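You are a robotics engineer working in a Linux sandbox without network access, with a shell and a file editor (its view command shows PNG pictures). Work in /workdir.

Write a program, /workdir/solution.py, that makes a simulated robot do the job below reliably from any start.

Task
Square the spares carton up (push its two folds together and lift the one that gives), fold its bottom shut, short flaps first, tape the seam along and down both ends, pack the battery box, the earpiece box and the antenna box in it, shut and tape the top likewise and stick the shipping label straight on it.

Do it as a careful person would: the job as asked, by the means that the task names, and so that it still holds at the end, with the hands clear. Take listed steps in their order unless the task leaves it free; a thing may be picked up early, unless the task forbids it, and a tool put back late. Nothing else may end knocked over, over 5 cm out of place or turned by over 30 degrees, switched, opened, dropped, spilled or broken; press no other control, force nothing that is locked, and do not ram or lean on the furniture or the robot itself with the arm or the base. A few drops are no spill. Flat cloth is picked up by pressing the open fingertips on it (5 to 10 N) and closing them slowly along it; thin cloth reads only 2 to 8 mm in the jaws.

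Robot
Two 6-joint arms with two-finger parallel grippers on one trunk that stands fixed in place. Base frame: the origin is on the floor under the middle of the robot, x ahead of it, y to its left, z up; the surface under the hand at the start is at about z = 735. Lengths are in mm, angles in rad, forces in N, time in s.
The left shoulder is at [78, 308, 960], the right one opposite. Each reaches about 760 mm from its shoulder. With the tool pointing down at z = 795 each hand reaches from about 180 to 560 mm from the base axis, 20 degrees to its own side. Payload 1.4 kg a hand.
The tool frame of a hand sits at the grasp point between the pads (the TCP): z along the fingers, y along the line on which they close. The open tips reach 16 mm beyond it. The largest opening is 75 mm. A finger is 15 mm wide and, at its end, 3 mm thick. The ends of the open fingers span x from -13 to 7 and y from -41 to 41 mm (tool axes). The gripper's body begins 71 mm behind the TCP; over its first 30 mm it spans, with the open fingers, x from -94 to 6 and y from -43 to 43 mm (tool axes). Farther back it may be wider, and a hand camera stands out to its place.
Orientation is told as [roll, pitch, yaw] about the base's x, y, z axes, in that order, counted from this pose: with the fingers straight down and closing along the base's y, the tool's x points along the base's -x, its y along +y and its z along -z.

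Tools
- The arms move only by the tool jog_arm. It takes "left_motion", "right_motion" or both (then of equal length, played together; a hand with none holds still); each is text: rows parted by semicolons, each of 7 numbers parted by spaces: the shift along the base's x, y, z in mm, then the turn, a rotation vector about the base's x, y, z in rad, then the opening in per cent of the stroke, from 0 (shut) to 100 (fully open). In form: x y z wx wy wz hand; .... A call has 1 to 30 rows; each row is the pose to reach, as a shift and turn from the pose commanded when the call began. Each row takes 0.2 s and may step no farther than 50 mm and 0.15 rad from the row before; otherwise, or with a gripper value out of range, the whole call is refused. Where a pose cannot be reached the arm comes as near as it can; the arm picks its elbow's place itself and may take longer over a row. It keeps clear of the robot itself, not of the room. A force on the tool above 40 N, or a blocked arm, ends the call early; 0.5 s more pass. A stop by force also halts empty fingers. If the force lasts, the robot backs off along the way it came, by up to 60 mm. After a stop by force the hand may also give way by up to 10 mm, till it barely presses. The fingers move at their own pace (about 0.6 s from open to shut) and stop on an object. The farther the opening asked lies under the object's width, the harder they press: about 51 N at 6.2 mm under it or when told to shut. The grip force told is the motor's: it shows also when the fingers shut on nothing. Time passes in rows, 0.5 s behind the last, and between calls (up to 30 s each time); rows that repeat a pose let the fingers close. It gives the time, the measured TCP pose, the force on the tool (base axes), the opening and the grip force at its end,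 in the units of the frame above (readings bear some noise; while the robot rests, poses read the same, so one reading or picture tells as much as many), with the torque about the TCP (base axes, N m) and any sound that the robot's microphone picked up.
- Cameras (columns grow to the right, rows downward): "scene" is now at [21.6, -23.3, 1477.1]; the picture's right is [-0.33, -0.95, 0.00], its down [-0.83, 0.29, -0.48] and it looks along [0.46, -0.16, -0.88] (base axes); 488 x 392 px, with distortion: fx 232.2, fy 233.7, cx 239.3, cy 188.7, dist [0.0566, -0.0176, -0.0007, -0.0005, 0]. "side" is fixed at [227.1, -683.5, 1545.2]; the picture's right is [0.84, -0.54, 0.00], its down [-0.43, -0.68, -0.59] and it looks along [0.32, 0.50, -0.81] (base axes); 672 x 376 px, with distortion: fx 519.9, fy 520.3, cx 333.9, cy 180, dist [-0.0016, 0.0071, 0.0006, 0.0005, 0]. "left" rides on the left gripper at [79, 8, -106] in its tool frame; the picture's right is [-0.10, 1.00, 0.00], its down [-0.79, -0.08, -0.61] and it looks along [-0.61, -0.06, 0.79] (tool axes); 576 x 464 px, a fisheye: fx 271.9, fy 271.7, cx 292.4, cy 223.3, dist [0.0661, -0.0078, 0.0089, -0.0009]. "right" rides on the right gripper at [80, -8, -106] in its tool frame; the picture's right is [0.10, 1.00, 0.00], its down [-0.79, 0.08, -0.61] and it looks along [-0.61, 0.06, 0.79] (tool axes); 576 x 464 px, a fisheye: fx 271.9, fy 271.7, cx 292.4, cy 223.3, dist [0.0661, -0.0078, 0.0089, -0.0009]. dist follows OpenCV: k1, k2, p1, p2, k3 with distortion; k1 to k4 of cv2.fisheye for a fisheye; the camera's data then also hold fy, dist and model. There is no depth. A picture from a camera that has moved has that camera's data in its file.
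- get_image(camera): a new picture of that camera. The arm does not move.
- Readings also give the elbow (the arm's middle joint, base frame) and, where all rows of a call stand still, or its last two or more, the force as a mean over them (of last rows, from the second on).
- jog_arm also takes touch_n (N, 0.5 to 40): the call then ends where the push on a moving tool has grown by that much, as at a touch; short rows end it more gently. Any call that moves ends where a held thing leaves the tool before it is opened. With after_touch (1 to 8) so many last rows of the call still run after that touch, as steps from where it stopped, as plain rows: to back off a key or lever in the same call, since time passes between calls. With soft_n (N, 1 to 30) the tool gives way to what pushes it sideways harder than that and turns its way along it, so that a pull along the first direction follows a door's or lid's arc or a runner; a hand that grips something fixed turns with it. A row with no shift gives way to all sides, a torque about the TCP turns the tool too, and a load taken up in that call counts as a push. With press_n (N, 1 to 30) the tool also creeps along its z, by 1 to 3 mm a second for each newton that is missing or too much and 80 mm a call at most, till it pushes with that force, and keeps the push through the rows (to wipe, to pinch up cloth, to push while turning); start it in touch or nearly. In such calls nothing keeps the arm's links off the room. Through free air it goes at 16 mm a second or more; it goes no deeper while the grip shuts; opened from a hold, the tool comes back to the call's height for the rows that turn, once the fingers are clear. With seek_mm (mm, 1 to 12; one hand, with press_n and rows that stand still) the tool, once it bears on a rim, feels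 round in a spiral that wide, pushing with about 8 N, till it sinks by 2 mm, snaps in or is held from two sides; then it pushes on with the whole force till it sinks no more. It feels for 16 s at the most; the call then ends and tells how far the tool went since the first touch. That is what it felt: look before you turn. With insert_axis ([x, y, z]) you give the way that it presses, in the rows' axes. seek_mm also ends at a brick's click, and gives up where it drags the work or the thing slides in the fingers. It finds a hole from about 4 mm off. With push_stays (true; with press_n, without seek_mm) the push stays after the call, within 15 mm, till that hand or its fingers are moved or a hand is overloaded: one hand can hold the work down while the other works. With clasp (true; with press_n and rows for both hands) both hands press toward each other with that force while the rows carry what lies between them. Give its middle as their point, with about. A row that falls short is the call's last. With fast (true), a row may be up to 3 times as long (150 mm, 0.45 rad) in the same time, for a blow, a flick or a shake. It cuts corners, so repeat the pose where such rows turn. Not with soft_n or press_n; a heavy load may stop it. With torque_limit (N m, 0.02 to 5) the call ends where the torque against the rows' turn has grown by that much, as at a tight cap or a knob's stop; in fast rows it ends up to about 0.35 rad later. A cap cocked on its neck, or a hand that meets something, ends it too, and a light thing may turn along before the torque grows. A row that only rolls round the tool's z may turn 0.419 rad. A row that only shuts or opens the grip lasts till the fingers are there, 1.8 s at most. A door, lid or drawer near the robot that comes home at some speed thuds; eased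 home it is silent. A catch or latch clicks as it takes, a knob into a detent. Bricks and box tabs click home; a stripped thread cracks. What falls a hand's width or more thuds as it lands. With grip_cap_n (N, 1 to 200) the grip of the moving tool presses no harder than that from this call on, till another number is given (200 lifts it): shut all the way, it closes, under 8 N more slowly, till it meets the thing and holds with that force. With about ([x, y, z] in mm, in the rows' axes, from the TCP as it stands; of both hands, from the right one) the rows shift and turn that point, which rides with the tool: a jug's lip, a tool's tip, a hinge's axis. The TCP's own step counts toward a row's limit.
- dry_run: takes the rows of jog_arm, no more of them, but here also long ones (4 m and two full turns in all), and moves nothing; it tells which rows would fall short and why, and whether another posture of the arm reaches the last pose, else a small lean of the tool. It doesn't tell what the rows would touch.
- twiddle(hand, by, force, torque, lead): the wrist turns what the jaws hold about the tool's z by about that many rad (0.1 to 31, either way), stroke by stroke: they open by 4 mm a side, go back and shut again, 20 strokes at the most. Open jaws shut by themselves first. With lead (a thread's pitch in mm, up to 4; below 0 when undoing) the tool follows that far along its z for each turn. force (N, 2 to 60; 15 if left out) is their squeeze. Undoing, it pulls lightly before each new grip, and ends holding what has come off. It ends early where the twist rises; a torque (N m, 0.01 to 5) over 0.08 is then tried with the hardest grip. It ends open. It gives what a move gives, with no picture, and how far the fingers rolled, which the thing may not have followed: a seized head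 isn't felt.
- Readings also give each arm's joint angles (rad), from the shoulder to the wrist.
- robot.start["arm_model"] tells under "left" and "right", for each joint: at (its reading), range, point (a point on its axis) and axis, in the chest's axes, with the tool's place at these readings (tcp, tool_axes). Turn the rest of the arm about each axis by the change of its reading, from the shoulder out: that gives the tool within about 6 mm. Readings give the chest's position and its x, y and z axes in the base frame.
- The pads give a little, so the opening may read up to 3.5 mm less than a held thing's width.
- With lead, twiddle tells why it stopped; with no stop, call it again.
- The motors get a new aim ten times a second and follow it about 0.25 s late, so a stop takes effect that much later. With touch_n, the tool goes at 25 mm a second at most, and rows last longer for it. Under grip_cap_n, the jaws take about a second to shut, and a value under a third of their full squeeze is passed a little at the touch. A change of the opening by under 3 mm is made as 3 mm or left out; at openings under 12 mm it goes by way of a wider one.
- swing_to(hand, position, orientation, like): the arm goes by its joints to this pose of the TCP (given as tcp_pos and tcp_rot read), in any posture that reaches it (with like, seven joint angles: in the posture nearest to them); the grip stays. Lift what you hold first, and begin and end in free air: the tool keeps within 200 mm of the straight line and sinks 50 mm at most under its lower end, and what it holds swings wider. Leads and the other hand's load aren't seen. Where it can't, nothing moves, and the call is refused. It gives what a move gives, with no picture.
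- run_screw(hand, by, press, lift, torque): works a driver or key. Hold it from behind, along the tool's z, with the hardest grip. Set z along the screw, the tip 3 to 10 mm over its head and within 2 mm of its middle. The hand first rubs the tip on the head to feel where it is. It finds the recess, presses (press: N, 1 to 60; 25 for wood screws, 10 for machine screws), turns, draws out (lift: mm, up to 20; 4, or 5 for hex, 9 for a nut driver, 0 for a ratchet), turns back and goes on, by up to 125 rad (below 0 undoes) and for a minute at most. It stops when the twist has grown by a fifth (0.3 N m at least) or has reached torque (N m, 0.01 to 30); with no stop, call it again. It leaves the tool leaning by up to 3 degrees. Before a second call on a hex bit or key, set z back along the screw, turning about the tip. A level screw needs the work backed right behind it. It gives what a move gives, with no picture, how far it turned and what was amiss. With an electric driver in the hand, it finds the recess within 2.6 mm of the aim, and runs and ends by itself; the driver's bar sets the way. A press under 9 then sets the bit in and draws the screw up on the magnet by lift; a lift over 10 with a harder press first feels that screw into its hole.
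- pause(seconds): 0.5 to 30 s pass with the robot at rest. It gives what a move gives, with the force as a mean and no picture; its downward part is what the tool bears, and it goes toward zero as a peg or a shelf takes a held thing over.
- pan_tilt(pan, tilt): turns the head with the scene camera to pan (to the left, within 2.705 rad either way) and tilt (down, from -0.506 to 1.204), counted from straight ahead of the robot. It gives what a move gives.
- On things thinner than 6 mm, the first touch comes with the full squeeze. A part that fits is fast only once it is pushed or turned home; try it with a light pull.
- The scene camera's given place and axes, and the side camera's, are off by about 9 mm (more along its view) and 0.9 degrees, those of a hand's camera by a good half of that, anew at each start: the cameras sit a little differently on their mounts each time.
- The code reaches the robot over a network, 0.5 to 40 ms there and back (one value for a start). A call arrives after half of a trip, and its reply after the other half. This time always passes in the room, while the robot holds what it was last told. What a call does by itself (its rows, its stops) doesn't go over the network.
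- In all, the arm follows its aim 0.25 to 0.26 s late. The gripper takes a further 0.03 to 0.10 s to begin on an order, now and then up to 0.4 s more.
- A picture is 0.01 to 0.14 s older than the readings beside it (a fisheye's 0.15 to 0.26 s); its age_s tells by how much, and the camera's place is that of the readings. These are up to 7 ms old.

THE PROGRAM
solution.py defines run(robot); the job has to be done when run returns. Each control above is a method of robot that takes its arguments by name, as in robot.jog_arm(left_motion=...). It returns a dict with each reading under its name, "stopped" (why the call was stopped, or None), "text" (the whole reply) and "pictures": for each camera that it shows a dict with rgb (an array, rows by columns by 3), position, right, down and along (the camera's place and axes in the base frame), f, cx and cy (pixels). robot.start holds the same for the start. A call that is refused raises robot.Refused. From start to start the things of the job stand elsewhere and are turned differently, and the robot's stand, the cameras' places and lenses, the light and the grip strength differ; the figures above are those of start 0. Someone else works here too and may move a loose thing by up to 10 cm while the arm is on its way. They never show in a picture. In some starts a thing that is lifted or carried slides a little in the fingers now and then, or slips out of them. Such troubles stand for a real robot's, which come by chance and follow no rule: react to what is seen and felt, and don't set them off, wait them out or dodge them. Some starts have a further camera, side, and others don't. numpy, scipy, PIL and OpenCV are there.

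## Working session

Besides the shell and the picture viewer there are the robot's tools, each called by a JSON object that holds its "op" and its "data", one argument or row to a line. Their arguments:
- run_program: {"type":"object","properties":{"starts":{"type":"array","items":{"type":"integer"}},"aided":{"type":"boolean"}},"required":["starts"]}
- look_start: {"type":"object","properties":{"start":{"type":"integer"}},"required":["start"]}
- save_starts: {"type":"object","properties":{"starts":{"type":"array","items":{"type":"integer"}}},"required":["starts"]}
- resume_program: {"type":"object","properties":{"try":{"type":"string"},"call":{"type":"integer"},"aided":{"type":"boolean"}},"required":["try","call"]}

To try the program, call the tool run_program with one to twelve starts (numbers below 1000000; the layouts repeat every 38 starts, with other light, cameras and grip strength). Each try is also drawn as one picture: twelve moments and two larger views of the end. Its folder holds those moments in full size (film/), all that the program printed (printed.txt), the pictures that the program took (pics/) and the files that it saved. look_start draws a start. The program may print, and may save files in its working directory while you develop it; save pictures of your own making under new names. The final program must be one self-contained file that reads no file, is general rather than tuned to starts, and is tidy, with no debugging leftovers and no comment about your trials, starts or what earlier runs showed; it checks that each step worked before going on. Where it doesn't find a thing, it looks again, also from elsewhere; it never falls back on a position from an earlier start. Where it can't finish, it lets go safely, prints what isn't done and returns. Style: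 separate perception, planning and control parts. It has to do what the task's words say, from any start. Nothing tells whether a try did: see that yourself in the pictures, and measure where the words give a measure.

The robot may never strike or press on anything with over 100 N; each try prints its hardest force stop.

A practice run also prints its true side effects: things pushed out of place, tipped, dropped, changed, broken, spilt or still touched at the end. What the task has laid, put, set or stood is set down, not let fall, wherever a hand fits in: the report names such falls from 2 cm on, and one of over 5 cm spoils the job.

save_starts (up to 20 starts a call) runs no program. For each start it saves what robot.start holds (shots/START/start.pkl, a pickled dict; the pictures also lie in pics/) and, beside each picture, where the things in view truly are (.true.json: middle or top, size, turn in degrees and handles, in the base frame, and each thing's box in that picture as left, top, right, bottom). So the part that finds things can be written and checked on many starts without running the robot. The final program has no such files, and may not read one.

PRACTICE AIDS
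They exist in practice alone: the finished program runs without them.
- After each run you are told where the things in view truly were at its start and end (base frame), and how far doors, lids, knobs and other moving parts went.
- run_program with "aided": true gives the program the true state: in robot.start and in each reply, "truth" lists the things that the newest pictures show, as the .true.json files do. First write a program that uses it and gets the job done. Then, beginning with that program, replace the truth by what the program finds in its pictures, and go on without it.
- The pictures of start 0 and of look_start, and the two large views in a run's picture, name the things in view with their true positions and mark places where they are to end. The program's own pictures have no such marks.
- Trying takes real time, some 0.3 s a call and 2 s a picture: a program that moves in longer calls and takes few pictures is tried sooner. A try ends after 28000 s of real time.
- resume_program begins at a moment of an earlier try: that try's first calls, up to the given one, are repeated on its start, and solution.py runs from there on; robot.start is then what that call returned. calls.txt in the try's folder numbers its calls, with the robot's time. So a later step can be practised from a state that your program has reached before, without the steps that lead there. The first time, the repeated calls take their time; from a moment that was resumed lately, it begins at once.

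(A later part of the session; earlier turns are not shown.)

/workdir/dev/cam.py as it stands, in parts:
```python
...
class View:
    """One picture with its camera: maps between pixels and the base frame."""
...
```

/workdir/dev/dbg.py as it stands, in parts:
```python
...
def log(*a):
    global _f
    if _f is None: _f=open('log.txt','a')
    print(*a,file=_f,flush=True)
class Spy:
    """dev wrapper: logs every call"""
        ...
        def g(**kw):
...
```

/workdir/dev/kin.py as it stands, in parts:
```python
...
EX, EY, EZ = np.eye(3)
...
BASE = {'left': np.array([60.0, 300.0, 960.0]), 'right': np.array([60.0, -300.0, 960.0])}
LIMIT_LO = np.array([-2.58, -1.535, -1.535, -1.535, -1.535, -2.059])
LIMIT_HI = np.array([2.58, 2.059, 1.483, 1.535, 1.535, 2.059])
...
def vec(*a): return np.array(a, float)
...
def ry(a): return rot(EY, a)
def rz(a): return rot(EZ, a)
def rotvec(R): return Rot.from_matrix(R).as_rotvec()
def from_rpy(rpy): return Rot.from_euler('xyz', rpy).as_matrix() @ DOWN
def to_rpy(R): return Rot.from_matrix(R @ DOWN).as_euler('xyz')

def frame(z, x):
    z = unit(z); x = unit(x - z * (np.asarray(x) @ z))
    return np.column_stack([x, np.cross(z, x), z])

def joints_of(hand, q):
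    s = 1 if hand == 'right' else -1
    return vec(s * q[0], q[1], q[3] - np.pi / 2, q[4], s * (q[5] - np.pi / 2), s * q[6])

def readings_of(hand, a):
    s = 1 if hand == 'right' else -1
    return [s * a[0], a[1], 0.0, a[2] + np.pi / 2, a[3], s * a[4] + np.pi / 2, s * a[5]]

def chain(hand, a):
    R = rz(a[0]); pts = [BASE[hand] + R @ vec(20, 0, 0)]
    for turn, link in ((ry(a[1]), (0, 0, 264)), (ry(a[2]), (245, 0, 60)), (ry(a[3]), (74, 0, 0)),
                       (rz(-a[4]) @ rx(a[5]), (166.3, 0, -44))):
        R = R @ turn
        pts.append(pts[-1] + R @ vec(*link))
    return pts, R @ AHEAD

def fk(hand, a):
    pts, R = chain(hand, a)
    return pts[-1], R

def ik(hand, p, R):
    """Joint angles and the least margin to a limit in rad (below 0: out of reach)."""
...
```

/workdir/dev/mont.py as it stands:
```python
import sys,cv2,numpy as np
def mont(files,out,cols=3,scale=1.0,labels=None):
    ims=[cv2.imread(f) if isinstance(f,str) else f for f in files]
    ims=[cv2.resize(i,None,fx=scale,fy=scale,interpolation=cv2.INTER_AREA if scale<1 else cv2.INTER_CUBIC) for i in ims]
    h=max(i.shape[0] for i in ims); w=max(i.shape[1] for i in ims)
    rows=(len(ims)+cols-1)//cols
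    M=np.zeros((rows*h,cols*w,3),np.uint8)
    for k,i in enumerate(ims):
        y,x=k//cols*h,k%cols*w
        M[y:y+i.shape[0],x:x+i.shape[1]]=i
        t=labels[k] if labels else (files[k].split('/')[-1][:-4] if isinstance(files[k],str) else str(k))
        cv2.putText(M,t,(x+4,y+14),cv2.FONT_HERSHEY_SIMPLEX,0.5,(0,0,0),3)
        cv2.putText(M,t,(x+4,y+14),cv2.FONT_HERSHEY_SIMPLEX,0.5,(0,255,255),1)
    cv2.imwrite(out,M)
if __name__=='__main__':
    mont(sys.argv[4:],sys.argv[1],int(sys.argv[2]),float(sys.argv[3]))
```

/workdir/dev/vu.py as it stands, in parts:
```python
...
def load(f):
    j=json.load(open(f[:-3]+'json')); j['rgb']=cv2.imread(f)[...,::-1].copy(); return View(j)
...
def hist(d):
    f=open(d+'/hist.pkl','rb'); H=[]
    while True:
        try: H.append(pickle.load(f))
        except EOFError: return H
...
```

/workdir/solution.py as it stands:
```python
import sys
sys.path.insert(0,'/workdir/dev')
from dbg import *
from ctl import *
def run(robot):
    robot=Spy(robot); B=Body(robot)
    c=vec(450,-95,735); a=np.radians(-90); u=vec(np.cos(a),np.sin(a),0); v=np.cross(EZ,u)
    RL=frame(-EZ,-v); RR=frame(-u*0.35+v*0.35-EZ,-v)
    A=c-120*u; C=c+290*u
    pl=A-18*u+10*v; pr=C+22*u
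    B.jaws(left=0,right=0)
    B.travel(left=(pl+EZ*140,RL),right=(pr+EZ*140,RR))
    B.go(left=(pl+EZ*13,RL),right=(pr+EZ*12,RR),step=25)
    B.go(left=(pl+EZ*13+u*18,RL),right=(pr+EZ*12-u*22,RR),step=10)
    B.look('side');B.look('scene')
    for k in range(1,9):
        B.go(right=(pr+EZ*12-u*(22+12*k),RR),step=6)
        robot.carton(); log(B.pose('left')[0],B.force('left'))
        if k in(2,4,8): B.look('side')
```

View /workdir/v/a.png

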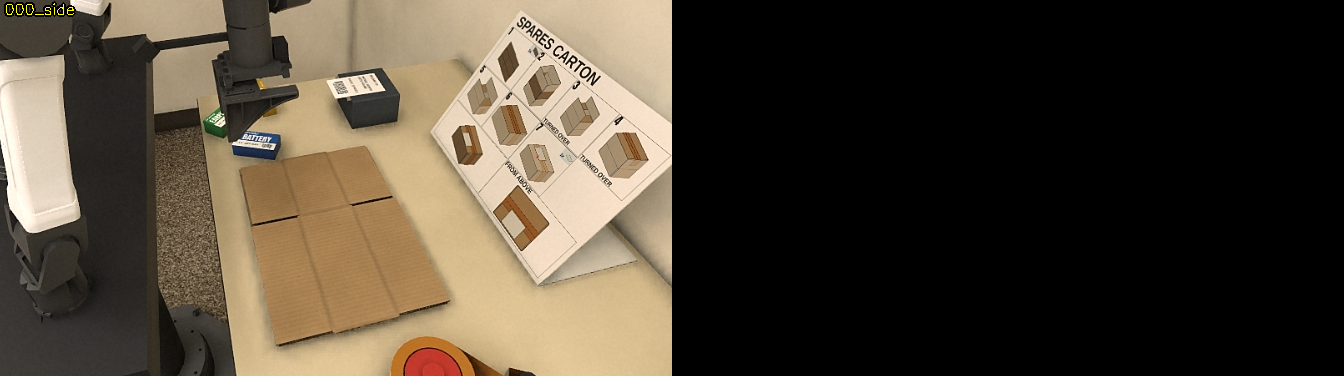

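```bash
cd /workdir; cat > dev/fake.py <<'E'
"""offline dry test: python3 dev/fake.py START | python3 dev/fake.py TRYDIR CALL(in its hist)"""
import sys,os,pickle,runpy,copy
sys.path.insert(0,'/workdir/dev')
from kin import *
class Fake:
    class Refused(Exception): pass
    def __init__(s,start):
        s.start=start; s.st={k:v for k,v in start.items() if k not in('pictures','arm_model')}; s.st['stopped']=None
    def jog_arm(s,**kw):
        s.st=dict(s.st)
        for h in('left','right'):
            if h+'_motion' not in kw: continue
            rows=np.array([[float(x) for x in r.split()] for r in kw[h+'_motion'].split(';')])
            prev=np.zeros(7)
            for r in rows:
                assert np.linalg.norm(r[:3]-prev[:3])<=50.01 and (Rot.from_rotvec(r[3:6])*Rot.from_rotvec(prev[3:6]).inv()).magnitude()<=0.1501,'step'
                prev=r
            p=np.array(s.st[h+'_tcp_pos'])+r[:3]; R=Rot.from_rotvec(r[3:6]).as_matrix()@from_rpy(s.st[h+'_tcp_rot'])
            s.st[h+'_tcp_pos']=list(p); s.st[h+'_tcp_rot']=list(to_rpy(R)); s.st[h+'_width']=r[6]*.749
            s.st[h+'_joint angles']=readings_of(h,ik(h,p,R)[0])
        s.st['t']+=0.2*len(rows)+0.5
        return s.st
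    def get_image(s,camera): return {'pictures':{camera:s.start['pictures'][camera]}}
    def pause(s,**kw): return s.st
    def pan_tilt(s,**kw): return s.st
if __name__=='__main__':
    if len(sys.argv)==2: st=pickle.load(open(f'/workdir/shots/{sys.argv[1]}/start.pkl','rb'))
    else:
        from vu import hist
        import glob
        d=glob.glob('/workdir/runs/'+sys.argv[1]+'*')[0]
        st=pickle.load(open('/workdir/shots/%d/start.pkl'%(int(d.split('start')[1])%38),'rb'))
        for n,name,kw,r in hist(d):
            if n<=int(sys.argv[2]): st.update(r)
    os.makedirs('/tmp/fk',exist_ok=True); os.chdir('/tmp/fk')
    for f in('log.txt','hist.pkl'):
        if os.path.exists(f): os.remove(f)
    os.environ['FAKE']='1'
    runpy.run_path('/workdir/solution.py')['run'](Fake(st)); print('fake ok')
E
sed -i 's/RL=frame(-EZ,-v)/RL=frame(-EZ+0.25*v,-v)/' solution.py; python3 dev/fake.py 14
```

```text
fake ok
```

{"op": "run_program", "data": {
  "starts": [14],
  "aided": true
}}

```text
start 14: the program ran to its end; ended at 14 s after 17 calls; force stops 0; side effects: ship carton back is still touched; ship carton left is still touched; picture: runs/009_start14/film.png
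truly, at the start (base frame, mm): spares carton middle [450.0, -95.0, 737.0], turned -90.0 degrees; battery box middle [361.0, 78.0, 749.0], turned -26.0 degrees; spares carton inside top [405.0, -95.0, 823.0], turned -90.0 degrees; earpiece box middle [301.0, 179.0, 751.0], turned 46.0 degrees; antenna box middle [401.0, 253.0, 748.0], turned -83.0 degrees; shipping label middle [600.0, 150.0, 810.0], turned -90.0 degrees; spares carton front bottom flap middle [356.0, -95.0, 737.0], turned to 0.0 degrees (shut 90.0, open 0.0); spares carton left bottom flap middle [360.0, -60.0, 744.0], turned to 0.0 degrees (shut 90.0, open 0.0); spares carton back bottom flap middle [356.0, -265.0, 747.0], turned to 0.0 degrees (shut 90.0, open 0.0); spares carton left wall middle [450.0, -60.0, 744.0], turned to 2.0 degrees (shut 90.0, open 0.0); spares carton right bottom flap middle [360.0, -300.0, 740.0], turned to -0.0 degrees (shut 90.0, open 0.0); spares carton back wall middle [450.0, -265.0, 747.0], turned to 178.0 degrees (shut 90.0, open 0.0); spares carton right wall middle [450.0, -300.0, 740.0], turned to 2.0 degrees (shut 90.0, open 0.0); label feeder middle [626.0, 150.0, 772.0], turned -90.0 degrees; spares carton left top flap middle [540.0, -60.0, 744.0], turned to 0.0 degrees (shut 90.0, open 0.0); spares carton front top flap middle [544.0, -95.0, 737.0], turned to 0.0 degrees (shut 90.0, open 0.0)
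truly, at the end (base frame, mm): spares carton middle [452.0, -59.0, 737.0], turned -87.0 degrees; battery box middle [357.0, 93.0, 749.0], turned -16.0 degrees; spares carton inside top [408.0, -61.0, 824.0], turned -87.0 degrees; earpiece box middle [301.0, 179.0, 751.0], turned 46.0 degrees; antenna box middle [401.0, 253.0, 748.0], turned -83.0 degrees; shipping label middle [600.0, 150.0, 810.0], turned -90.0 degrees; spares carton left wall middle [451.0, -24.0, 744.0], turned to 2.0 degrees (shut 90.0, open 0.0); spares carton right wall middle [463.0, -264.0, 740.0], turned to 2.0 degrees (shut 90.0, open 0.0); spares carton left top flap middle [541.0, -19.0, 744.0], turned to 0.0 degrees (shut 90.0, open 0.0); spares carton back wall middle [461.0, -228.0, 746.0], turned to 178.0 degrees (shut 90.0, open 0.0); spares carton right top flap middle [553.0, -259.0, 740.0], turned to -0.0 degrees (shut 90.0, open 0.0); spares carton right bottom flap middle [373.0, -268.0, 740.0], turned to -0.0 degrees (shut 90.0, open 0.0); spares carton left bottom flap middle [361.0, -28.0, 744.0], turned to 0.0 degrees (shut 90.0, open 0.0); spares carton front top flap middle [546.0, -54.0, 737.0], turned to 0.0 degrees (shut 90.0, open 0.0); spares carton back top flap middle [555.0, -224.0, 746.0], turned to 0.0 degrees (shut 90.0, open 0.0); red tape gun middle [464.0, -516.0, 764.0], turned 10.0 degrees
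truly, parts that move: spares carton front bottom flap turns from 90 (shut) to 0 (open) degrees: 0 at the start, 0 to 0 on the way, 0 at the end; spares carton left bottom flap turns from 90 (shut) to 0 (open) degrees: 0 at the start, 0 to 0 on the way, 0 at the end; spares carton back bottom flap turns from 90 (shut) to 0 (open) degrees: 0 at the start, 0 to 0 on the way, 0 at the end; spares carton left wall turns from 90 (shut) to 0 (open) degrees: 2 at the start, 2 to 2 on the way, 2 at the end; spares carton right bottom flap turns from 90 (shut) to 0 (open) degrees: -0 at the start, -0 to -0 on the way, -0 at the end; spares carton back wall turns from 90 (shut) to 0 (open) degrees: 178 at the start, 178 to 178 on the way, 178 at the end; spares carton right wall turns from 90 (shut) to 0 (open) degrees: 2 at the start, 2 to 2 on the way, 2 at the end; spares carton left top flap turns from 90 (shut) to 0 (open) degrees: 0 at the start, 0 to 0 on the way, 0 at the end
```

```bash
cd /workdir; d=$(ls -d runs/* | tail -1); cut -c1-150 $d/log.txt; python3 dev/mont.py v/a.png 2 0.8 $(ls $d/pics/*side.png | tail -n 4)
```

```text
#1 t1   L [372 228 950] F[0 1 0] w0.0 R [ 304 -138  982] F[0 1 0] w0.0  
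#2 t4   L [459  44 877] F[ 4 -2  0] w0.0 R [ 449 -406  875] F[-6  3  1] w0.0  
#3 t6   L [460  42 752] F[-2  1  1] w0.0 R [ 451 -407  755] F[-3 -1  6] w0.0  
#4 t7   L [459  32 752] F[-4  4  1] w0.0 R [ 451 -404  755] F[ 0 -5  6] w0.0  
#5 pic side
#6 pic scene
#7 t8   R [ 453 -399  755] F[-4 -6  8] w0.0  
 CARTON {'': ([450.0, -95.0, 737.0], -90.0, 0), 'inside': ([405.0, -95.0, 823.0], -90.0, None), 'front bottom': 0.0, 'left bottom': 0.0, 'back bottom'
[460.5  30.9 751.8] [-2.5  2.2  0.9]
#8 t9   R [ 456 -388  756] F[-2 -5  5] w0.0  
 CARTON {'': ([449.0, -90.0, 737.0], -90.0, 0), 'inside': ([405.0, -91.0, 824.0], -90.0, None), 'front bottom': 0.0, 'left bottom': 0.0, 'back bottom'
[460.5  31.1 751.8] [-2.3  2.9  2.1]
#9 pic side
#10 t10   R [ 457 -385  756] F[-1 -8  6] w0.0  
 CARTON {'': ([450.0, -89.0, 737.0], -89.0, 0), 'inside': ([405.0, -90.0, 824.0], -89.0, None), 'front bottom': 0.0, 'left bottom': 0.0, 'back bottom'
[460.1  31.8 751.8] [-1.7  3.   1.1]
#11 t11   R [ 459 -379  756] F[-2 -8  7] w0.0  
 CARTON {'': ([450.0, -85.0, 737.0], -89.0, 0), 'inside': ([405.0, -85.0, 824.0], -89.0, None), 'front bottom': 0.0, 'left bottom': 0.0, 'back bottom'
[459.4  36.  751.6] [-1.1  2.5  1.5]
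#12 pic side
#13 t12   R [ 463 -373  756] F[  0 -10   8] w0.0  
 CARTON {'': ([451.0, -79.0, 737.0], -88.0, 0), 'inside': ([406.0, -80.0, 824.0], -88.0, None), 'front bottom': 0.0, 'left bottom': 0.0, 'back bottom'
[458.7  41.4 751.8] [-1.3  4.1  2.2]
#14 t12   R [ 466 -365  756] F[  2 -11   0] w0.0  
 CARTON {'': ([452.0, -72.0, 737.0], -88.0, 0), 'inside': ([407.0, -73.0, 824.0], -88.0, None), 'front bottom': 0.0, 'left bottom': 0.0, 'back bottom'
[458.8  47.9 751.7] [-0.2  3.5  1.5]
#15 t14   R [ 469 -355  756] F[ -3 -10   8] w0.0  
 CARTON {'': ([452.0, -63.0, 737.0], -87.0, 0), 'inside': ([408.0, -65.0, 824.0], -87.0, None), 'front bottom': 0.0, 'left bottom': 0.0, 'back bottom'
[458.3  55.9 752.4] [-0.6  4.7  1.2]
#16 t14   R [ 470 -350  756] F[ -1 -13   8] w0.0  
 CARTON {'': ([452.0, -59.0, 737.0], -87.0, 0), 'inside': ([408.0, -61.0, 824.0], -87.0, None), 'front bottom': 0.0, 'left bottom': 0.0, 'back bottom'
[458.1  59.9 752.3] [0.5 4.2 1.9]
#17 pic side
```

View /workdir/v/a.png

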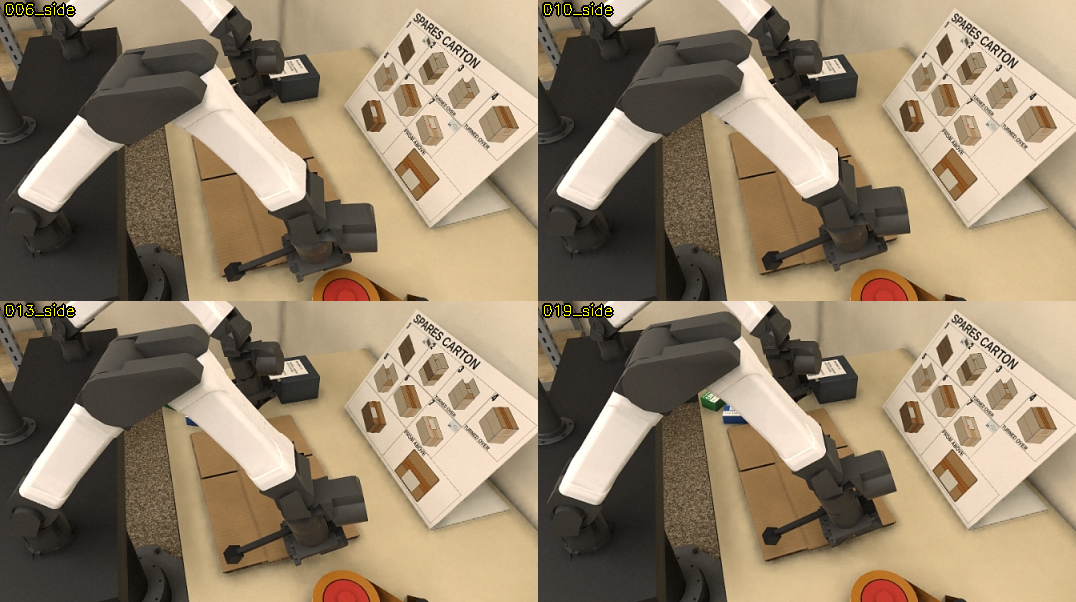

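```bash
cd /workdir; cat >> dev/kin.py <<'E'

def jacobian(hand, a):
    """6 x 6: shift of the TCP in mm and turn in rad for a unit turn of each joint."""
    pts, _ = chain(hand, a)
    R1 = rz(a[0]); R4 = R1 @ ry(a[1] + a[2] + a[3])
    axes = [EZ, R1 @ EY, R1 @ EY, R1 @ EY, -R4 @ EZ, R4 @ rz(-a[4]) @ EX]
    at = [BASE[hand], pts[0], pts[1], pts[2], pts[3], pts[3]]
    return np.column_stack([np.r_[np.cross(z, pts[-1] - o), z] for z, o in zip(axes, at)])
E
cat > dev/stiff.py <<'E'
from vu import *
np.set_printoptions(precision=2,suppress=True,linewidth=200)
for run,st in(('007_start4',4),('009_start14',14)):
    s=pickle.load(open(f'/workdir/shots/{st}/start.pkl','rb'))
    cmd={h:(np.array(s[h+'_tcp_pos']),from_rpy(s[h+'_tcp_rot'])) for h in('left','right')}
    for n,name,kw,r in hist('/workdir/runs/'+run):
        if name!='jog_arm': continue
        for h in cmd:
            if h+'_motion' in kw:
                x=np.array(kw[h+'_motion'].split(';')[-1].split(),float)
                cmd[h]=(cmd[h][0]+x[:3],Rot.from_rotvec(x[3:6]).as_matrix()@cmd[h][1])
            a=joints_of(h,r[h+'_joint angles']); dq=a-ik(h,*cmd[h])[0]
            J=jacobian(h,a); tau=J.T@np.r_[np.array(r[h+'_wrist_force'])/1000,r[h+'_torque']]
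            if (h=='right' and n%2==0) or n in(2,16): print(n,h[0],'dq(deg)',np.degrees(dq).round(1),'tau',tau,'K',(tau/dq).round(0))
E
python3 dev/stiff.py
```

```text
2 l dq(deg) [ 0.2 -0.2 -0.   0.4  0.1  0.2] tau [-0.05  0.43  1.74  1.35 -0.05  0.24] K [  -16.  -156. -2590.   199.   -28.    88.]
2 r dq(deg) [ 0.  -0.4  0.4 -0.2  0.4  0.3] tau [0.64 0.68 1.36 1.02 0.01 0.16] K [17587.  -111.   182.  -303.     2.    27.]
8 r dq(deg) [-0.2 -3.5 -1.1  5.3 -4.6  1.6] tau [-0.33 -3.78 -1.42  0.9  -0.77  0.28] K [110.  62.  76.  10.  10.  10.]
10 r dq(deg) [-0.2 -3.8 -1.2  6.  -5.5  2. ] tau [ 0.02 -4.19 -0.97  1.6  -1.03  0.46] K [-7. 63. 48. 15. 11. 13.]
12 r dq(deg) [-0.2 -4.2 -1.3  6.7 -6.4  2.3] tau [-0.56 -4.93 -1.9   1.11 -1.01  0.4 ] K [188.  68.  85.   9.   9.  10.]
14 r dq(deg) [-0.2 -4.6 -1.7  7.9 -6.4  2.4] tau [-0.02 -5.99 -1.88  1.73 -1.41  0.46] K [ 7. 74. 63. 13. 13. 11.]
2 l dq(deg) [-0.  -0.4  0.4  0.  -0.   0.2] tau [ 0.18 -0.49 -1.14 -0.92  0.   -0.03] K [ -319.    63.  -165. -1162.   -18.   -13.]
2 r dq(deg) [ 0.1 -0.3  0.5 -0.1  0.5  0.1] tau [ 0.55  0.39  1.97  1.61 -0.16  0.21] K [ 253.  -76.  239. -807.  -19.   84.]
4 r dq(deg) [-1.4 -1.3 -0.5  0.7  2.4 -0.7] tau [-2.08 -2.46 -1.84 -0.48  0.61 -0.21] K [ 84. 105. 207. -39.  15.  18.]
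8 r dq(deg) [-1.6 -1.4 -0.8 -0.1  4.2 -1.1] tau [-2.24 -1.93 -1.07 -0.05  0.69 -0.18] K [82. 80. 76. 26.  9. 10.]
10 r dq(deg) [-2.3 -1.5 -0.9 -0.2  5.6 -1.7] tau [-3.23 -2.71 -2.02 -0.55  1.17 -0.35] K [ 80. 101. 125. 136.  12.  11.]
14 r dq(deg) [-3.  -1.6 -1.2 -1.8  8.6 -2.6] tau [-4.16 -0.79 -1.68 -0.93  1.68 -0.51] K [79. 28. 82. 29. 11. 11.]
16 l dq(deg) [ 1.5 -0.8  0.4  4.7 -5.   1.5] tau [ 1.8  -0.43  0.26  0.5  -0.65  0.19] K [71. 32. 34.  6.  7.  7.]
16 r dq(deg) [-3.6 -1.6 -1.2 -2.2 10.6 -3.1] tau [-5.28 -3.21 -2.23 -0.57  2.01 -0.63] K [ 85. 112. 103.  15.  11.  11.]
```

```bash
cd /workdir; cat > dev/ctl.py <<'E'
import numpy as np
from kin import *
from cam import View

HANDS = ('left', 'right')
STIFFNESS = vec(80, 80, 80, 10, 10, 10) * 1000.0     # N mm / rad
NONE = np.zeros(3)

class Aim:
    """Where a hand is to be (p, R), its opening, and the force it is to exert there."""
    def __init__(self, p=None, R=None, grip=None, push=None):
        self.p, self.R, self.grip, self.push = p, R, grip, push
    def after(self, last):
        return Aim(*(getattr(last, k) if getattr(self, k) is None else getattr(self, k) for k in ('p', 'R', 'grip', 'push')))

class Body:
    def __init__(self, robot):
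        self.robot = robot
        self.state = robot.start
        self.cmd = {h: self.pose(h) for h in HANDS}
        self.aim = {h: Aim(*self.pose(h), min(100.0, self.state[h + '_width'] / 0.749), NONE) for h in HANDS}
        self.load = {h: (0.0, NONE) for h in HANDS}       # weight in N and its middle in tool axes
        self.trim = {h: np.zeros(6) for h in HANDS}

    def pose(self, hand):
        return np.array(self.state[hand + '_tcp_pos'], float), from_rpy(self.state[hand + '_tcp_rot'])
    def width(self, hand): return self.state[hand + '_width']
    def joints(self, hand): return ik(hand, *self.pose(hand))[0]

    def wrench(self, hand):
        """What the hand exerts, from how far its joints are bent off their aim."""
        a = self.joints(hand)
        torque = STIFFNESS * (ik(hand, *self.cmd[hand])[0] - a)
        return np.linalg.solve(jacobian(hand, a).T, torque)

    def force(self, hand):
        a = self.joints(hand)
        weight, middle = self.load[hand]
        J = jacobian(hand, a)
        torque = STIFFNESS * (ik(hand, *self.cmd[hand])[0] - a) - J.T @ np.r_[weight * EZ, np.cross(self.pose(hand)[1] @ middle, weight * EZ)]
        w = vec(1, 1, 1, 6, 6, 6)
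        return np.linalg.lstsq(J[:3].T * w[:, None], torque * w, rcond=None)[0]

    def look(self, camera):
        return View(self.robot.get_image(camera=camera)['pictures'][camera])

    def command(self, hand, aim):
        a, margin = ik(hand, aim.p, aim.R)
        if margin < -0.003:
            raise RuntimeError('%s out of reach %s %s %.2f' % (hand, aim.p, np.degrees(a), margin))
        weight, middle = self.load[hand]
        wrench = np.r_[aim.push + weight * EZ, np.cross(aim.R @ middle, weight * EZ)]
        a = a + jacobian(hand, a).T @ wrench / STIFFNESS + self.trim[hand]
        return fk(hand, np.clip(a, LIMIT_LO + vec(0, 0, 0.25, 0, 0, 0) + 0.01, LIMIT_HI - 0.01))

    def play(self, aims, **options):
        """aims: hand -> list of Aim, one for each 0.2 s; long steps are split."""
        n = max(len(r) for r in aims.values())
        rows = {h: [] for h in aims}
        last = {h: self.cmd[h] for h in aims}
        for i in range(n):
            now = {h: r[min(i, len(r) - 1)] for h, r in aims.items()}
            goal = {h: self.command(h, now[h]) for h in aims}
            parts = 1 + int(max(max(np.linalg.norm(goal[h][0] - last[h][0]) / 48,
                                    np.linalg.norm(rotvec(goal[h][1] @ last[h][1].T)) / 0.145) for h in aims))
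            for h in aims:
                rows[h] += [(*between(last[h], goal[h], k / parts), now[h]) for k in range(1, parts + 1)]
            last = goal
        for i in range(0, len(rows[h]), 30):
            args = {}
            for h, r in rows.items():
                p0, R0 = self.cmd[h]
                args[h + '_motion'] = '; '.join('%.2f %.2f %.2f %.4f %.4f %.4f %.1f' % (
                    *(p - p0), *rotvec(R @ R0.T), aim.grip) for p, R, aim in r[i:i + 30])
            self.state = self.robot.jog_arm(**args, **options)
            cut = self.state['stopped'] or any('out of reach' in k for k in self.state)
            for h, r in rows.items():
                p, R, aim = r[i:i + 30][-1]
                self.cmd[h] = self.pose(h) if cut else (p, R)
                self.aim[h] = Aim(*self.pose(h), aim.grip, NONE) if cut else aim
            if cut:
                return False
        return True

    def go(self, left=None, right=None, step=35.0, turn=0.13, ramp=4.0, **options):
        """Straight moves through lists of Aim; the two hands' lists run in step."""
        ways = {h: [w] if isinstance(w, Aim) else list(w) for h, w in zip(HANDS, (left, right)) if w is not None}
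        last = {h: self.aim[h] for h in ways}
        rows = {h: [] for h in ways}
        for i in range(max(len(w) for w in ways.values())):
            goal = {h: w[min(i, len(w) - 1)].after(last[h]) for h, w in ways.items()}
            n = 1 + int(0.999 * max(max(np.linalg.norm(goal[h].p - last[h].p) / step,
                                        np.linalg.norm(rotvec(goal[h].R @ last[h].R.T)) / turn,
                                        np.linalg.norm(goal[h].push - last[h].push) / ramp) for h in ways))
            for h in ways:
                a, b = last[h], goal[h]
                rows[h] += [Aim(*between((a.p, a.R), (b.p, b.R), k / n), b.grip, a.push + (b.push - a.push) * k / n)
                            for k in range(1, n + 1)]
            last = goal
        return self.play(rows, **options)

    def travel(self, left=None, right=None, step=45.0, turn=0.14):
        """Goes through lists of Aim along straight lines in joint space."""
        ways = {h: [w] if isinstance(w, Aim) else list(w) for h, w in zip(HANDS, (left, right)) if w is not None}
        rows = {}
        for h, way in ways.items():
            last, rows[h] = self.aim[h], []
            for goal in way:
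                goal = goal.after(last)
                self.command(h, goal)
                a0, a1 = ik(h, last.p, last.R)[0], ik(h, goal.p, goal.R)[0]
                fine = [fk(h, a0 + (a1 - a0) * k / 10) for k in range(11)]
                n = 1 + int(10 * max(max(np.linalg.norm(b[0] - a[0]) / step, np.linalg.norm(rotvec(b[1] @ a[1].T)) / turn)
                                     for a, b in zip(fine, fine[1:])))
                rows[h] += [Aim(*fk(h, a0 + (a1 - a0) * k / n), goal.grip, NONE) for k in range(1, n + 1)]
                last = rows[h][-1]
        return self.play(rows)

    def jaws(self, left=None, right=None, **options):
        return self.go(*(None if g is None else Aim(grip=g) for g in (left, right)), **options)
E
cat >> dev/kin.py <<'E'

def between(a, b, share):
    return a[0] + (b[0] - a[0]) * share, Rot.from_rotvec(rotvec(b[1] @ a[1].T) * share).as_matrix() @ a[1]
E
cat >> dev/dbg.py <<'E'
    def brief(s,tag=''):
        T=s.truth; g=lambda k:T.get('spares carton '+k,{}).get('now','?')
        c=T.get('spares carton',{})
        log('   ',tag,'carton',c.get('centre'),c.get('yaw'),c.get('tilt'),'wall',g('left wall'),g('right wall'),'bot LRFB',[g(k+' bottom flap') for k in('left','right','front','back')],'top',[g(k+' top flap') for k in('left','right','front','back')])
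def keep(B,extra=None):
    """remember the controller state after this call, for resume"""
    pickle.dump((B.robot.n+getattr(B.robot,'n0',0),np.array(B.state['left_tcp_pos']+B.state['right_tcp_pos']),B.state['t'],{k:v for k,v in B.__dict__.items() if k not in('robot','state')},B.robot.truth,extra),open('keep.pkl','ab'))
def restore(B,run,call):
    import glob
    f=open(glob.glob('/workdir/runs/'+run+'*')[0]+'/keep.pkl','rb'); got=None
    while True:
        try: k=pickle.load(f)
        except EOFError: break
        if k[0]==call: got=k
    B.__dict__.update(got[3]); B.robot.truth={**got[4],**B.robot.truth}; B.robot.n=call
    if 'left_tcp_pos' in B.state: log('restore err',np.abs(got[1]-np.array(B.state['left_tcp_pos']+B.state['right_tcp_pos'])).max())
    return got[5]
def watch(B):
    old=B.play
    def play(*a,**k):
        r=old(*a,**k); d=B.__dict__.pop('play'); keep(B); B.play=d; return r
    B.play=play
E
cat > solution.py <<'E'
import sys
sys.path.insert(0,'/workdir/dev')
from dbg import *
from ctl import *
def run(robot):
    robot=Spy(robot); B=Body(robot); watch(B)
    c=vec(450,-95,735); a=np.radians(-90); u=vec(np.cos(a),np.sin(a),0); v=np.cross(EZ,u)
    RL=frame(-EZ+0.2*v+0.5*u,-v); RR=frame(-u*0.5+v*0.2-EZ,-v)
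    A=c-120*u; C=c+290*u
    tip=lambda p,R,**k: Aim(p-16*R[:,2],R,**k)
    B.jaws(left=0,right=0)
    B.travel(left=tip(A-15*u+EZ*120,RL),right=tip(C+15*u+EZ*120,RR))
    B.go(left=tip(A-15*u+EZ*1,RL),right=tip(C+15*u+EZ*1,RR),step=25)
    B.look('side');B.look('scene')
    B.go(left=tip(A-2*u+EZ*3,RL,push=2*u),right=tip(C+2*u+EZ*3,RR,push=-2*u),step=10)
    for f in (5,8,11,14,17,20,24,28):
        B.go(left=Aim(push=f*u),right=Aim(push=-f*u),ramp=2)
        robot.brief(f); log(B.force('left'),B.force('right'))
        if robot.truth['spares carton left wall']['now']>10: break
    B.look('side');B.look('scene')
E
python3 dev/fake.py 14 2>&1 | tail -3
```

```text
    if robot.truth['spares carton left wall']['now']>10: break
       ~~~~~~~~~~~^^^^^^^^^^^^^^^^^^^^^^^^^^^
KeyError: 'spares carton left wall'
```

{"op": "run_program", "data": {
  "starts": [14],
  "aided": true
}}

```text
start 14: the program crashed; ended at 1 s after 1 calls; force stops 0; side effects: none; picture: runs/010_start14/film.png
truly, at the start (base frame, mm): spares carton middle [450.0, -95.0, 737.0], turned -90.0 degrees; battery box middle [361.0, 78.0, 749.0], turned -26.0 degrees; spares carton inside top [405.0, -95.0, 823.0], turned -90.0 degrees; earpiece box middle [301.0, 179.0, 751.0], turned 46.0 degrees; antenna box middle [401.0, 253.0, 748.0], turned -83.0 degrees; shipping label middle [600.0, 150.0, 810.0], turned -90.0 degrees; spares carton front bottom flap middle [356.0, -95.0, 737.0], turned to 0.0 degrees (shut 90.0, open 0.0); spares carton left bottom flap middle [360.0, -60.0, 744.0], turned to 0.0 degrees (shut 90.0, open 0.0); spares carton back bottom flap middle [356.0, -265.0, 747.0], turned to 0.0 degrees (shut 90.0, open 0.0); spares carton left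 wall middle [450.0, -60.0, 744.0], turned to 2.0 degrees (shut 90.0, open 0.0); spares carton right bottom flap middle [360.0, -300.0, 740.0], turned to -0.0 degrees (shut 90.0, open 0.0); spares carton back wall middle [450.0, -265.0, 747.0], turned to 178.0 degrees (shut 90.0, open 0.0); spares carton right wall middle [450.0, -300.0, 740.0], turned to 2.0 degrees (shut 90.0, open 0.0); label feeder middle [626.0, 150.0, 772.0], turned -90.0 degrees; spares carton left top flap middle [540.0, -60.0, 744.0], turned to 0.0 degrees (shut 90.0, open 0.0); spares carton front top flap middle [544.0, -95.0, 737.0], turned to 0.0 degrees (shut 90.0, open 0.0)
truly, at the end (base frame, mm): spares carton middle [450.0, -95.0, 737.0], turned -90.0 degrees; battery box middle [361.0, 78.0, 749.0], turned -26.0 degrees; spares carton inside top [405.0, -95.0, 823.0], turned -90.0 degrees; earpiece box middle [301.0, 179.0, 751.0], turned 46.0 degrees; antenna box middle [401.0, 253.0, 748.0], turned -83.0 degrees; shipping label middle [600.0, 150.0, 810.0], turned -90.0 degrees; spares carton front bottom flap middle [356.0, -95.0, 737.0], turned to 0.0 degrees (shut 90.0, open 0.0); spares carton left bottom flap middle [360.0, -60.0, 744.0], turned to 0.0 degrees (shut 90.0, open 0.0); spares carton back bottom flap middle [356.0, -265.0, 747.0], turned to 0.0 degrees (shut 90.0, open 0.0); spares carton left wall middle [450.0, -60.0, 744.0], turned to 2.0 degrees (shut 90.0, open 0.0); spares carton right bottom flap middle [360.0, -300.0, 740.0], turned to -0.0 degrees (shut 90.0, open 0.0); spares carton back wall middle [450.0, -265.0, 747.0], turned to 178.0 degrees (shut 90.0, open 0.0); spares carton right wall middle [450.0, -300.0, 740.0], turned to 2.0 degrees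 (shut 90.0, open 0.0); label feeder middle [626.0, 150.0, 772.0], turned -90.0 degrees; spares carton left top flap middle [540.0, -60.0, 744.0], turned to 0.0 degrees (shut 90.0, open 0.0); spares carton front top flap middle [544.0, -95.0, 737.0], turned to 0.0 degrees (shut 90.0, open 0.0)
truly, parts that move: spares carton front bottom flap turns from 90 (shut) to 0 (open) degrees: 0 at the start, 0 to 0 on the way, 0 at the end; spares carton left bottom flap turns from 90 (shut) to 0 (open) degrees: 0 at the start, 0 to 0 on the way, 0 at the end; spares carton back bottom flap turns from 90 (shut) to 0 (open) degrees: 0 at the start, 0 to 0 on the way, 0 at the end; spares carton left wall turns from 90 (shut) to 0 (open) degrees: 2 at the start, 2 to 2 on the way, 2 at the end; spares carton right bottom flap turns from 90 (shut) to 0 (open) degrees: -0 at the start, -0 to -0 on the way, -0 at the end; spares carton back wall turns from 90 (shut) to 0 (open) degrees: 178 at the start, 178 to 178 on the way, 178 at the end; spares carton right wall turns from 90 (shut) to 0 (open) degrees: 2 at the start, 2 to 2 on the way, 2 at the end; spares carton left top flap turns from 90 (shut) to 0 (open) degrees: 0 at the start, 0 to 0 on the way, 0 at the end
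Traceback (most recent call last):
  File "solution.py", line 11, in run
    B.jaws(left=0,right=0)
    ~~~~~~^^^^^^^^^^^^^^^^
  File "/workdir/dev/ctl.py", line 120, in jaws
    return self.go(*(None if g is None else Aim(grip=g) for g in (left, right)), **options)
           ~~~~~~~^^^^^^^^^^^^^^^^^^^^^^^^^^^^^^^^^^^^^^^^^^^^^^^^^^^^^^^^^^^^^^^^^^^^^^^^^
  File "/workdir/dev/ctl.py", line 100, in go
    return self.play(rows, **options)
           ~~~~~~~~~^^^^^^^^^^^^^^^^^
  File "/workdir/dev/dbg.py", line 57, in play
    r=old(*a,**k); d=B.__dict__.pop('play'); keep(B); B.play=d; return r
                                             ~~~~^^^
  File "/workdir/dev/dbg.py", line 43, in keep
    pickle.dump((B.robot.n+getattr(B.robot,'n0',0),np.array(B.state['left_tcp_pos']+B.state['right_tcp_pos']),B.state['t'],{k:v for k,v in B.__dict__.items() if k not in('robot','state')},B.robot.truth,extra),open('keep.pkl','ab'))
                 ~~~~~~~~~^~~~~~~~~~~~~~~~~~~~~~~~
TypeError: unsupported operand type(s) for +: 'int' and 'function'
```

```bash
cd /workdir; d=$(ls -d runs/* | tail -1); cut -c1-150 $d/log.txt; python3 dev/mont.py v/a.png 2 1 $(ls $d/pics/*.png | tail -n 2)
```

```text
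#1 t1   L [372 228 950] F[0 1 0] w0.0 R [ 304 -138  982] F[0 1 0] w0.0  
```

View /workdir/v/a.png

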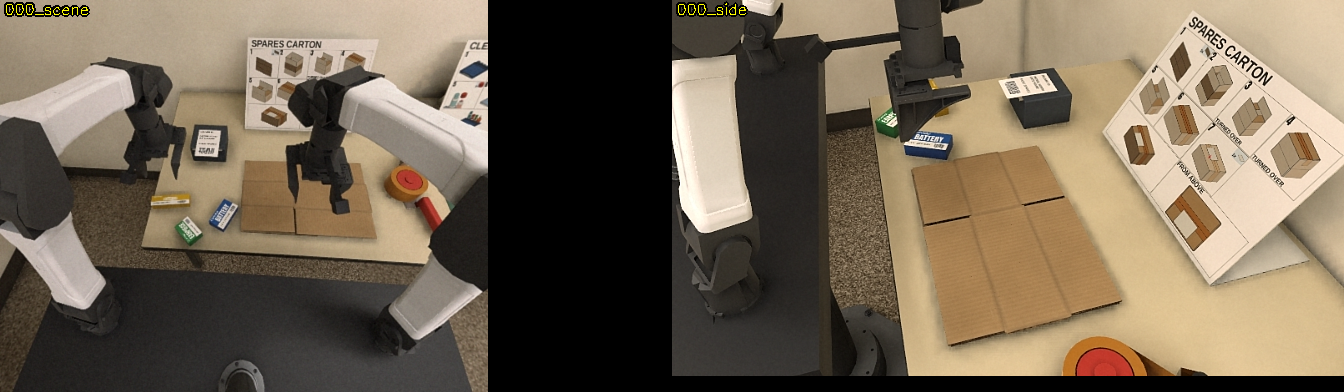

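```bash
cd /workdir; sed -i "s/B.robot.n+getattr(B.robot,'n0',0)/B.robot.n/" dev/dbg.py; python3 - <<'E'
s=open('dev/fake.py').read()
s=s.replace("st=pickle.load(open(f'/workdir/shots/{sys.argv[1]}/start.pkl','rb'))","""
        import json,glob
        st=pickle.load(open(f'/workdir/shots/{sys.argv[1]}/start.pkl','rb'))
        st['truth']=[t for f in glob.glob(f'/workdir/shots/{sys.argv[1]}/pics/*.true.json') for t in json.load(open(f))['things']]""")
open('dev/fake.py','w').write(s)
E
python3 dev/fake.py 14 2>&1 | tail -3
```

```text
fake ok
```

{"op": "run_program", "data": {
  "starts": [14],
  "aided": true
}}

```text
start 14: the program ran to its end; ended at 14 s after 16 calls; force stops 0; side effects: ship carton right is still touched; picture: runs/011_start14/film.png
truly, at the start (base frame, mm): spares carton middle [450.0, -95.0, 737.0], turned -90.0 degrees; battery box middle [361.0, 78.0, 749.0], turned -26.0 degrees; spares carton inside top [405.0, -95.0, 823.0], turned -90.0 degrees; earpiece box middle [301.0, 179.0, 751.0], turned 46.0 degrees; antenna box middle [401.0, 253.0, 748.0], turned -83.0 degrees; shipping label middle [600.0, 150.0, 810.0], turned -90.0 degrees; spares carton front bottom flap middle [356.0, -95.0, 737.0], turned to 0.0 degrees (shut 90.0, open 0.0); spares carton left bottom flap middle [360.0, -60.0, 744.0], turned to 0.0 degrees (shut 90.0, open 0.0); spares carton back bottom flap middle [356.0, -265.0, 747.0], turned to 0.0 degrees (shut 90.0, open 0.0); spares carton left wall middle [450.0, -60.0, 744.0], turned to 2.0 degrees (shut 90.0, open 0.0); spares carton right bottom flap middle [360.0, -300.0, 740.0], turned to -0.0 degrees (shut 90.0, open 0.0); spares carton back wall middle [450.0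, -265.0, 747.0], turned to 178.0 degrees (shut 90.0, open 0.0); spares carton right wall middle [450.0, -300.0, 740.0], turned to 2.0 degrees (shut 90.0, open 0.0); label feeder middle [626.0, 150.0, 772.0], turned -90.0 degrees; spares carton left top flap middle [540.0, -60.0, 744.0], turned to 0.0 degrees (shut 90.0, open 0.0); spares carton front top flap middle [544.0, -95.0, 737.0], turned to 0.0 degrees (shut 90.0, open 0.0)
truly, at the end (base frame, mm): spares carton middle [438.0, -6.0, 745.0], turned -99.0 degrees; battery box middle [363.0, 151.0, 749.0], turned -9.0 degrees; spares carton inside top [395.0, 6.0, 831.0], turned -99.0 degrees; earpiece box middle [295.0, 188.0, 751.0], turned 52.0 degrees; antenna box middle [401.0, 253.0, 748.0], turned -83.0 degrees; shipping label middle [600.0, 150.0, 810.0], turned -90.0 degrees; spares carton right wall middle [405.0, -208.0, 761.0], turned to 2.0 degrees (shut 90.0, open 0.0); spares carton back wall middle [411.0, -173.0, 765.0], turned to 178.0 degrees (shut 90.0, open 0.0); spares carton right bottom flap middle [316.0, -194.0, 761.0], turned to -0.0 degrees (shut 90.0, open 0.0); spares carton left wall middle [443.0, 29.0, 749.0], turned to 2.0 degrees (shut 90.0, open 0.0); spares carton back top flap middle [504.0, -188.0, 765.0], turned to 0.0 degrees (shut 90.0, open 0.0); spares carton back bottom flap middle [318.0, -158.0, 765.0], turned to 0.0 degrees (shut 90.0, open 0.0); spares carton front top flap middle [530.0, -21.0, 745.0], turned to 0.0 degrees (shut 90.0, open 0.0); spares carton front bottom flap middle [345.0, 9.0, 745.0], turned to 0.0 degrees (shut 90.0, open 0.0); spares carton left top flap middle [532.0, 14.0, 749.0], turned to 0.1 degrees (shut 90.0, open 0.0); spares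 carton left bottom flap middle [355.0, 43.0, 749.0], turned to 0.0 degrees (shut 90.0, open 0.0)
truly, parts that move: spares carton front bottom flap turns from 90 (shut) to 0 (open) degrees: 0 at the start, 0 to 0 on the way, 0 at the end; spares carton left bottom flap turns from 90 (shut) to 0 (open) degrees: 0 at the start, 0 to 0 on the way, 0 at the end; spares carton back bottom flap turns from 90 (shut) to 0 (open) degrees: 0 at the start, 0 to 0 on the way, 0 at the end; spares carton left wall turns from 90 (shut) to 0 (open) degrees: 2 at the start, 2 to 2 on the way, 2 at the end; spares carton right bottom flap turns from 90 (shut) to 0 (open) degrees: -0 at the start, -0 to -0 on the way, -0 at the end; spares carton back wall turns from 90 (shut) to 0 (open) degrees: 178 at the start, 178 to 178 on the way, 178 at the end; spares carton right wall turns from 90 (shut) to 0 (open) degrees: 2 at the start, 2 to 2 on the way, 2 at the end; spares carton left top flap turns from 90 (shut) to 0 (open) degrees: 0 at the start, 0 to 0.1 on the way, 0.1 at the end
```

```bash
cd /workdir; d=$(ls -d runs/* | tail -1); cut -c1-150 $d/log.txt; python3 dev/mont.py v/a.png 2 1 $(ls $d/pics/*.png | tail -n 2)
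```

```text
#1 t1   L [372 228 950] F[0 1 0] w0.0 R [ 304 -138  982] F[0 1 0] w0.0  
#2 t4   L [448  48 872] F[0 0 0] w0.0 R [ 446 -406  869] F[-5  2  0] w0.0  
#3 t5   L [448  47 754] F[1 1 2] w0.0 R [ 447 -409  752] F[-2  1  4] w0.0  
#4 pic side
#5 pic scene
#6 t6   L [448  26 759] F[-2  1  2] w0.0 R [ 446 -389  753] F[-5  1  2] w0.0  
#7 t7   L [449  12 766] F[ 4 -1 -1] w0.0 R [ 442 -374  756] F[ 0 -1 -1] w0.0  
    5 carton [452.0, -72.0, 737.0] -91.0 0 wall 2.0 2.0 bot LRFB [0.0, -0.0, 0.0, 0.0] top [0.0, -0.0, 0.0, 0.0]
[-0.1 -0.8 -0.7] [-0.2  1.3  0. ]
#8 t8   L [448  -2 773] F[-1  1  0] w0.0 R [ 436 -359  758] F[-1  0  0] w0.0  
    8 carton [452.0, -57.0, 738.0] -92.0 1 wall 2.0 2.0 bot LRFB [0.0, -0.0, 0.0, 0.0] top [0.0, -0.0, 0.0, 0.0]
[ 0.1 -0.6 -0.4] [0.  1.2 0.4]
#9 t9   L [446 -16 779] F[ 3 -1 -1] w0.0 R [ 432 -345  761] F[-3  1  0] w0.0  
    11 carton [451.0, -42.0, 739.0] -93.0 1 wall 2.0 2.0 bot LRFB [0.0, -0.0, 0.0, 0.0] top [0.0, -0.0, 0.0, 0.0]
[ 0.  -0.5  0. ] [0.  1.  0.5]
#10 t10   L [446 -29 788] F[ 4 -3 -3] w0.0 R [ 428 -331  766] F[-4  2  1] w0.0  
    14 carton [448.0, -27.0, 740.0] -93.0 2 wall 2.0 2.0 bot LRFB [0.0, -0.0, 0.0, 0.0] top [0.0, -0.0, 0.0, 0.0]
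[-0.2 -0.1  0.2] [0.1 1.3 0.3]
#11 t11   L [442 -44 797] F[ 4 -1 -3] w0.0 R [ 422 -321  768] F[ 1 -2 -2] w0.0  
    17 carton [446.0, -18.0, 741.0] -94.0 2 wall 2.0 2.0 bot LRFB [0.0, -0.0, 0.0, 0.0] top [0.0, -0.0, 0.0, 0.0]
[ 0.1 -0.2  0.5] [0.3 2.1 0.7]
#12 t12   L [440 -57 805] F[ 0 -1  0] w0.0 R [ 414 -317  770] F[-5 -2  1] w0.0  
    20 carton [444.0, -15.0, 742.0] -95.0 2 wall 2.0 2.0 bot LRFB [0.0, -0.0, 0.0, 0.0] top [0.0, -0.0, 0.0, 0.0]
[-0.3  0.7  0.9] [1.3 4.6 0.8]
#13 t13   L [435 -71 817] F[-1  1 -1] w0.0 R [ 404 -310  773] F[ -2 -10  -2] w0.0  
    24 carton [441.0, -11.0, 743.0] -97.0 3 wall 2.0 2.0 bot LRFB [0.0, -0.0, 0.0, 0.0] top [0.0, -0.0, 0.0, 0.0]
[-0.1  0.   0.7] [2.9 8.4 0.2]
#14 t14   L [429 -88 832] F[ 3 -2 -3] w0.0 R [ 391 -303  778] F[ -5 -12   0] w0.0  
    28 carton [438.0, -6.0, 745.0] -99.0 4 wall 2.0 2.0 bot LRFB [0.0, -0.0, 0.0, 0.0] top [0.1, -0.0, 0.0, 0.0]
[-0.3  0.2  0.6] [ 5.  12.  -0.5]
#15 pic side
#16 pic scene
```

View /workdir/v/a.png

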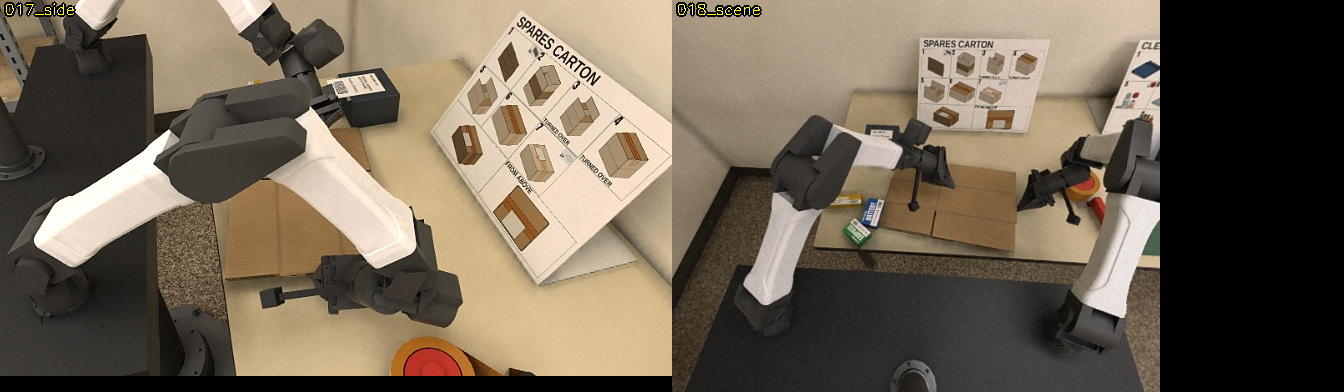

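```bash
cd /workdir; cat > solution.py <<'E'
import sys
sys.path.insert(0,'/workdir/dev')
from dbg import *
from ctl import *
def run(robot):
    robot=Spy(robot); B=Body(robot); watch(B)
    c=vec(450,-95,735); a=np.radians(-90); u=vec(np.cos(a),np.sin(a),0); v=np.cross(EZ,u)
    RL=frame(-EZ+0.2*v+0.25*u,-v); RR=frame(-u*0.25+v*0.2-EZ,-v)
    A=c-120*u; C=c+290*u
    tip=lambda p,R,**k: Aim(p-16*R[:,2],R,**k)
    B.jaws(left=0,right=0)
    B.travel(left=tip(A-15*u+EZ*90,RL),right=tip(C+15*u+EZ*90,RR))
    B.go(left=tip(A-15*u+EZ*2,RL,push=-2*EZ),right=tip(C+15*u+EZ*2,RR,push=-2*EZ),step=25)
    B.look('side');B.look('scene')
    B.go(left=tip(A-2*u+EZ*2,RL,push=2*u-2*EZ),right=tip(C+2*u+EZ*2,RR,push=-2*u-2*EZ),step=10)
    for f in (5,8,11,14,17,20,24,28,32):
        B.go(left=Aim(push=f*u-2*EZ),right=Aim(push=-f*u-2*EZ),ramp=2)
        robot.brief(f); log(B.force('left'),B.force('right'))
        if robot.truth['spares carton left wall']['now']>10 or np.linalg.norm(B.pose('left')[0]-B.pose('right')[0])<395: break
    B.look('side');B.look('scene')
E
python3 dev/fake.py 14 2>&1 | tail -3
```

```text
fake ok
```

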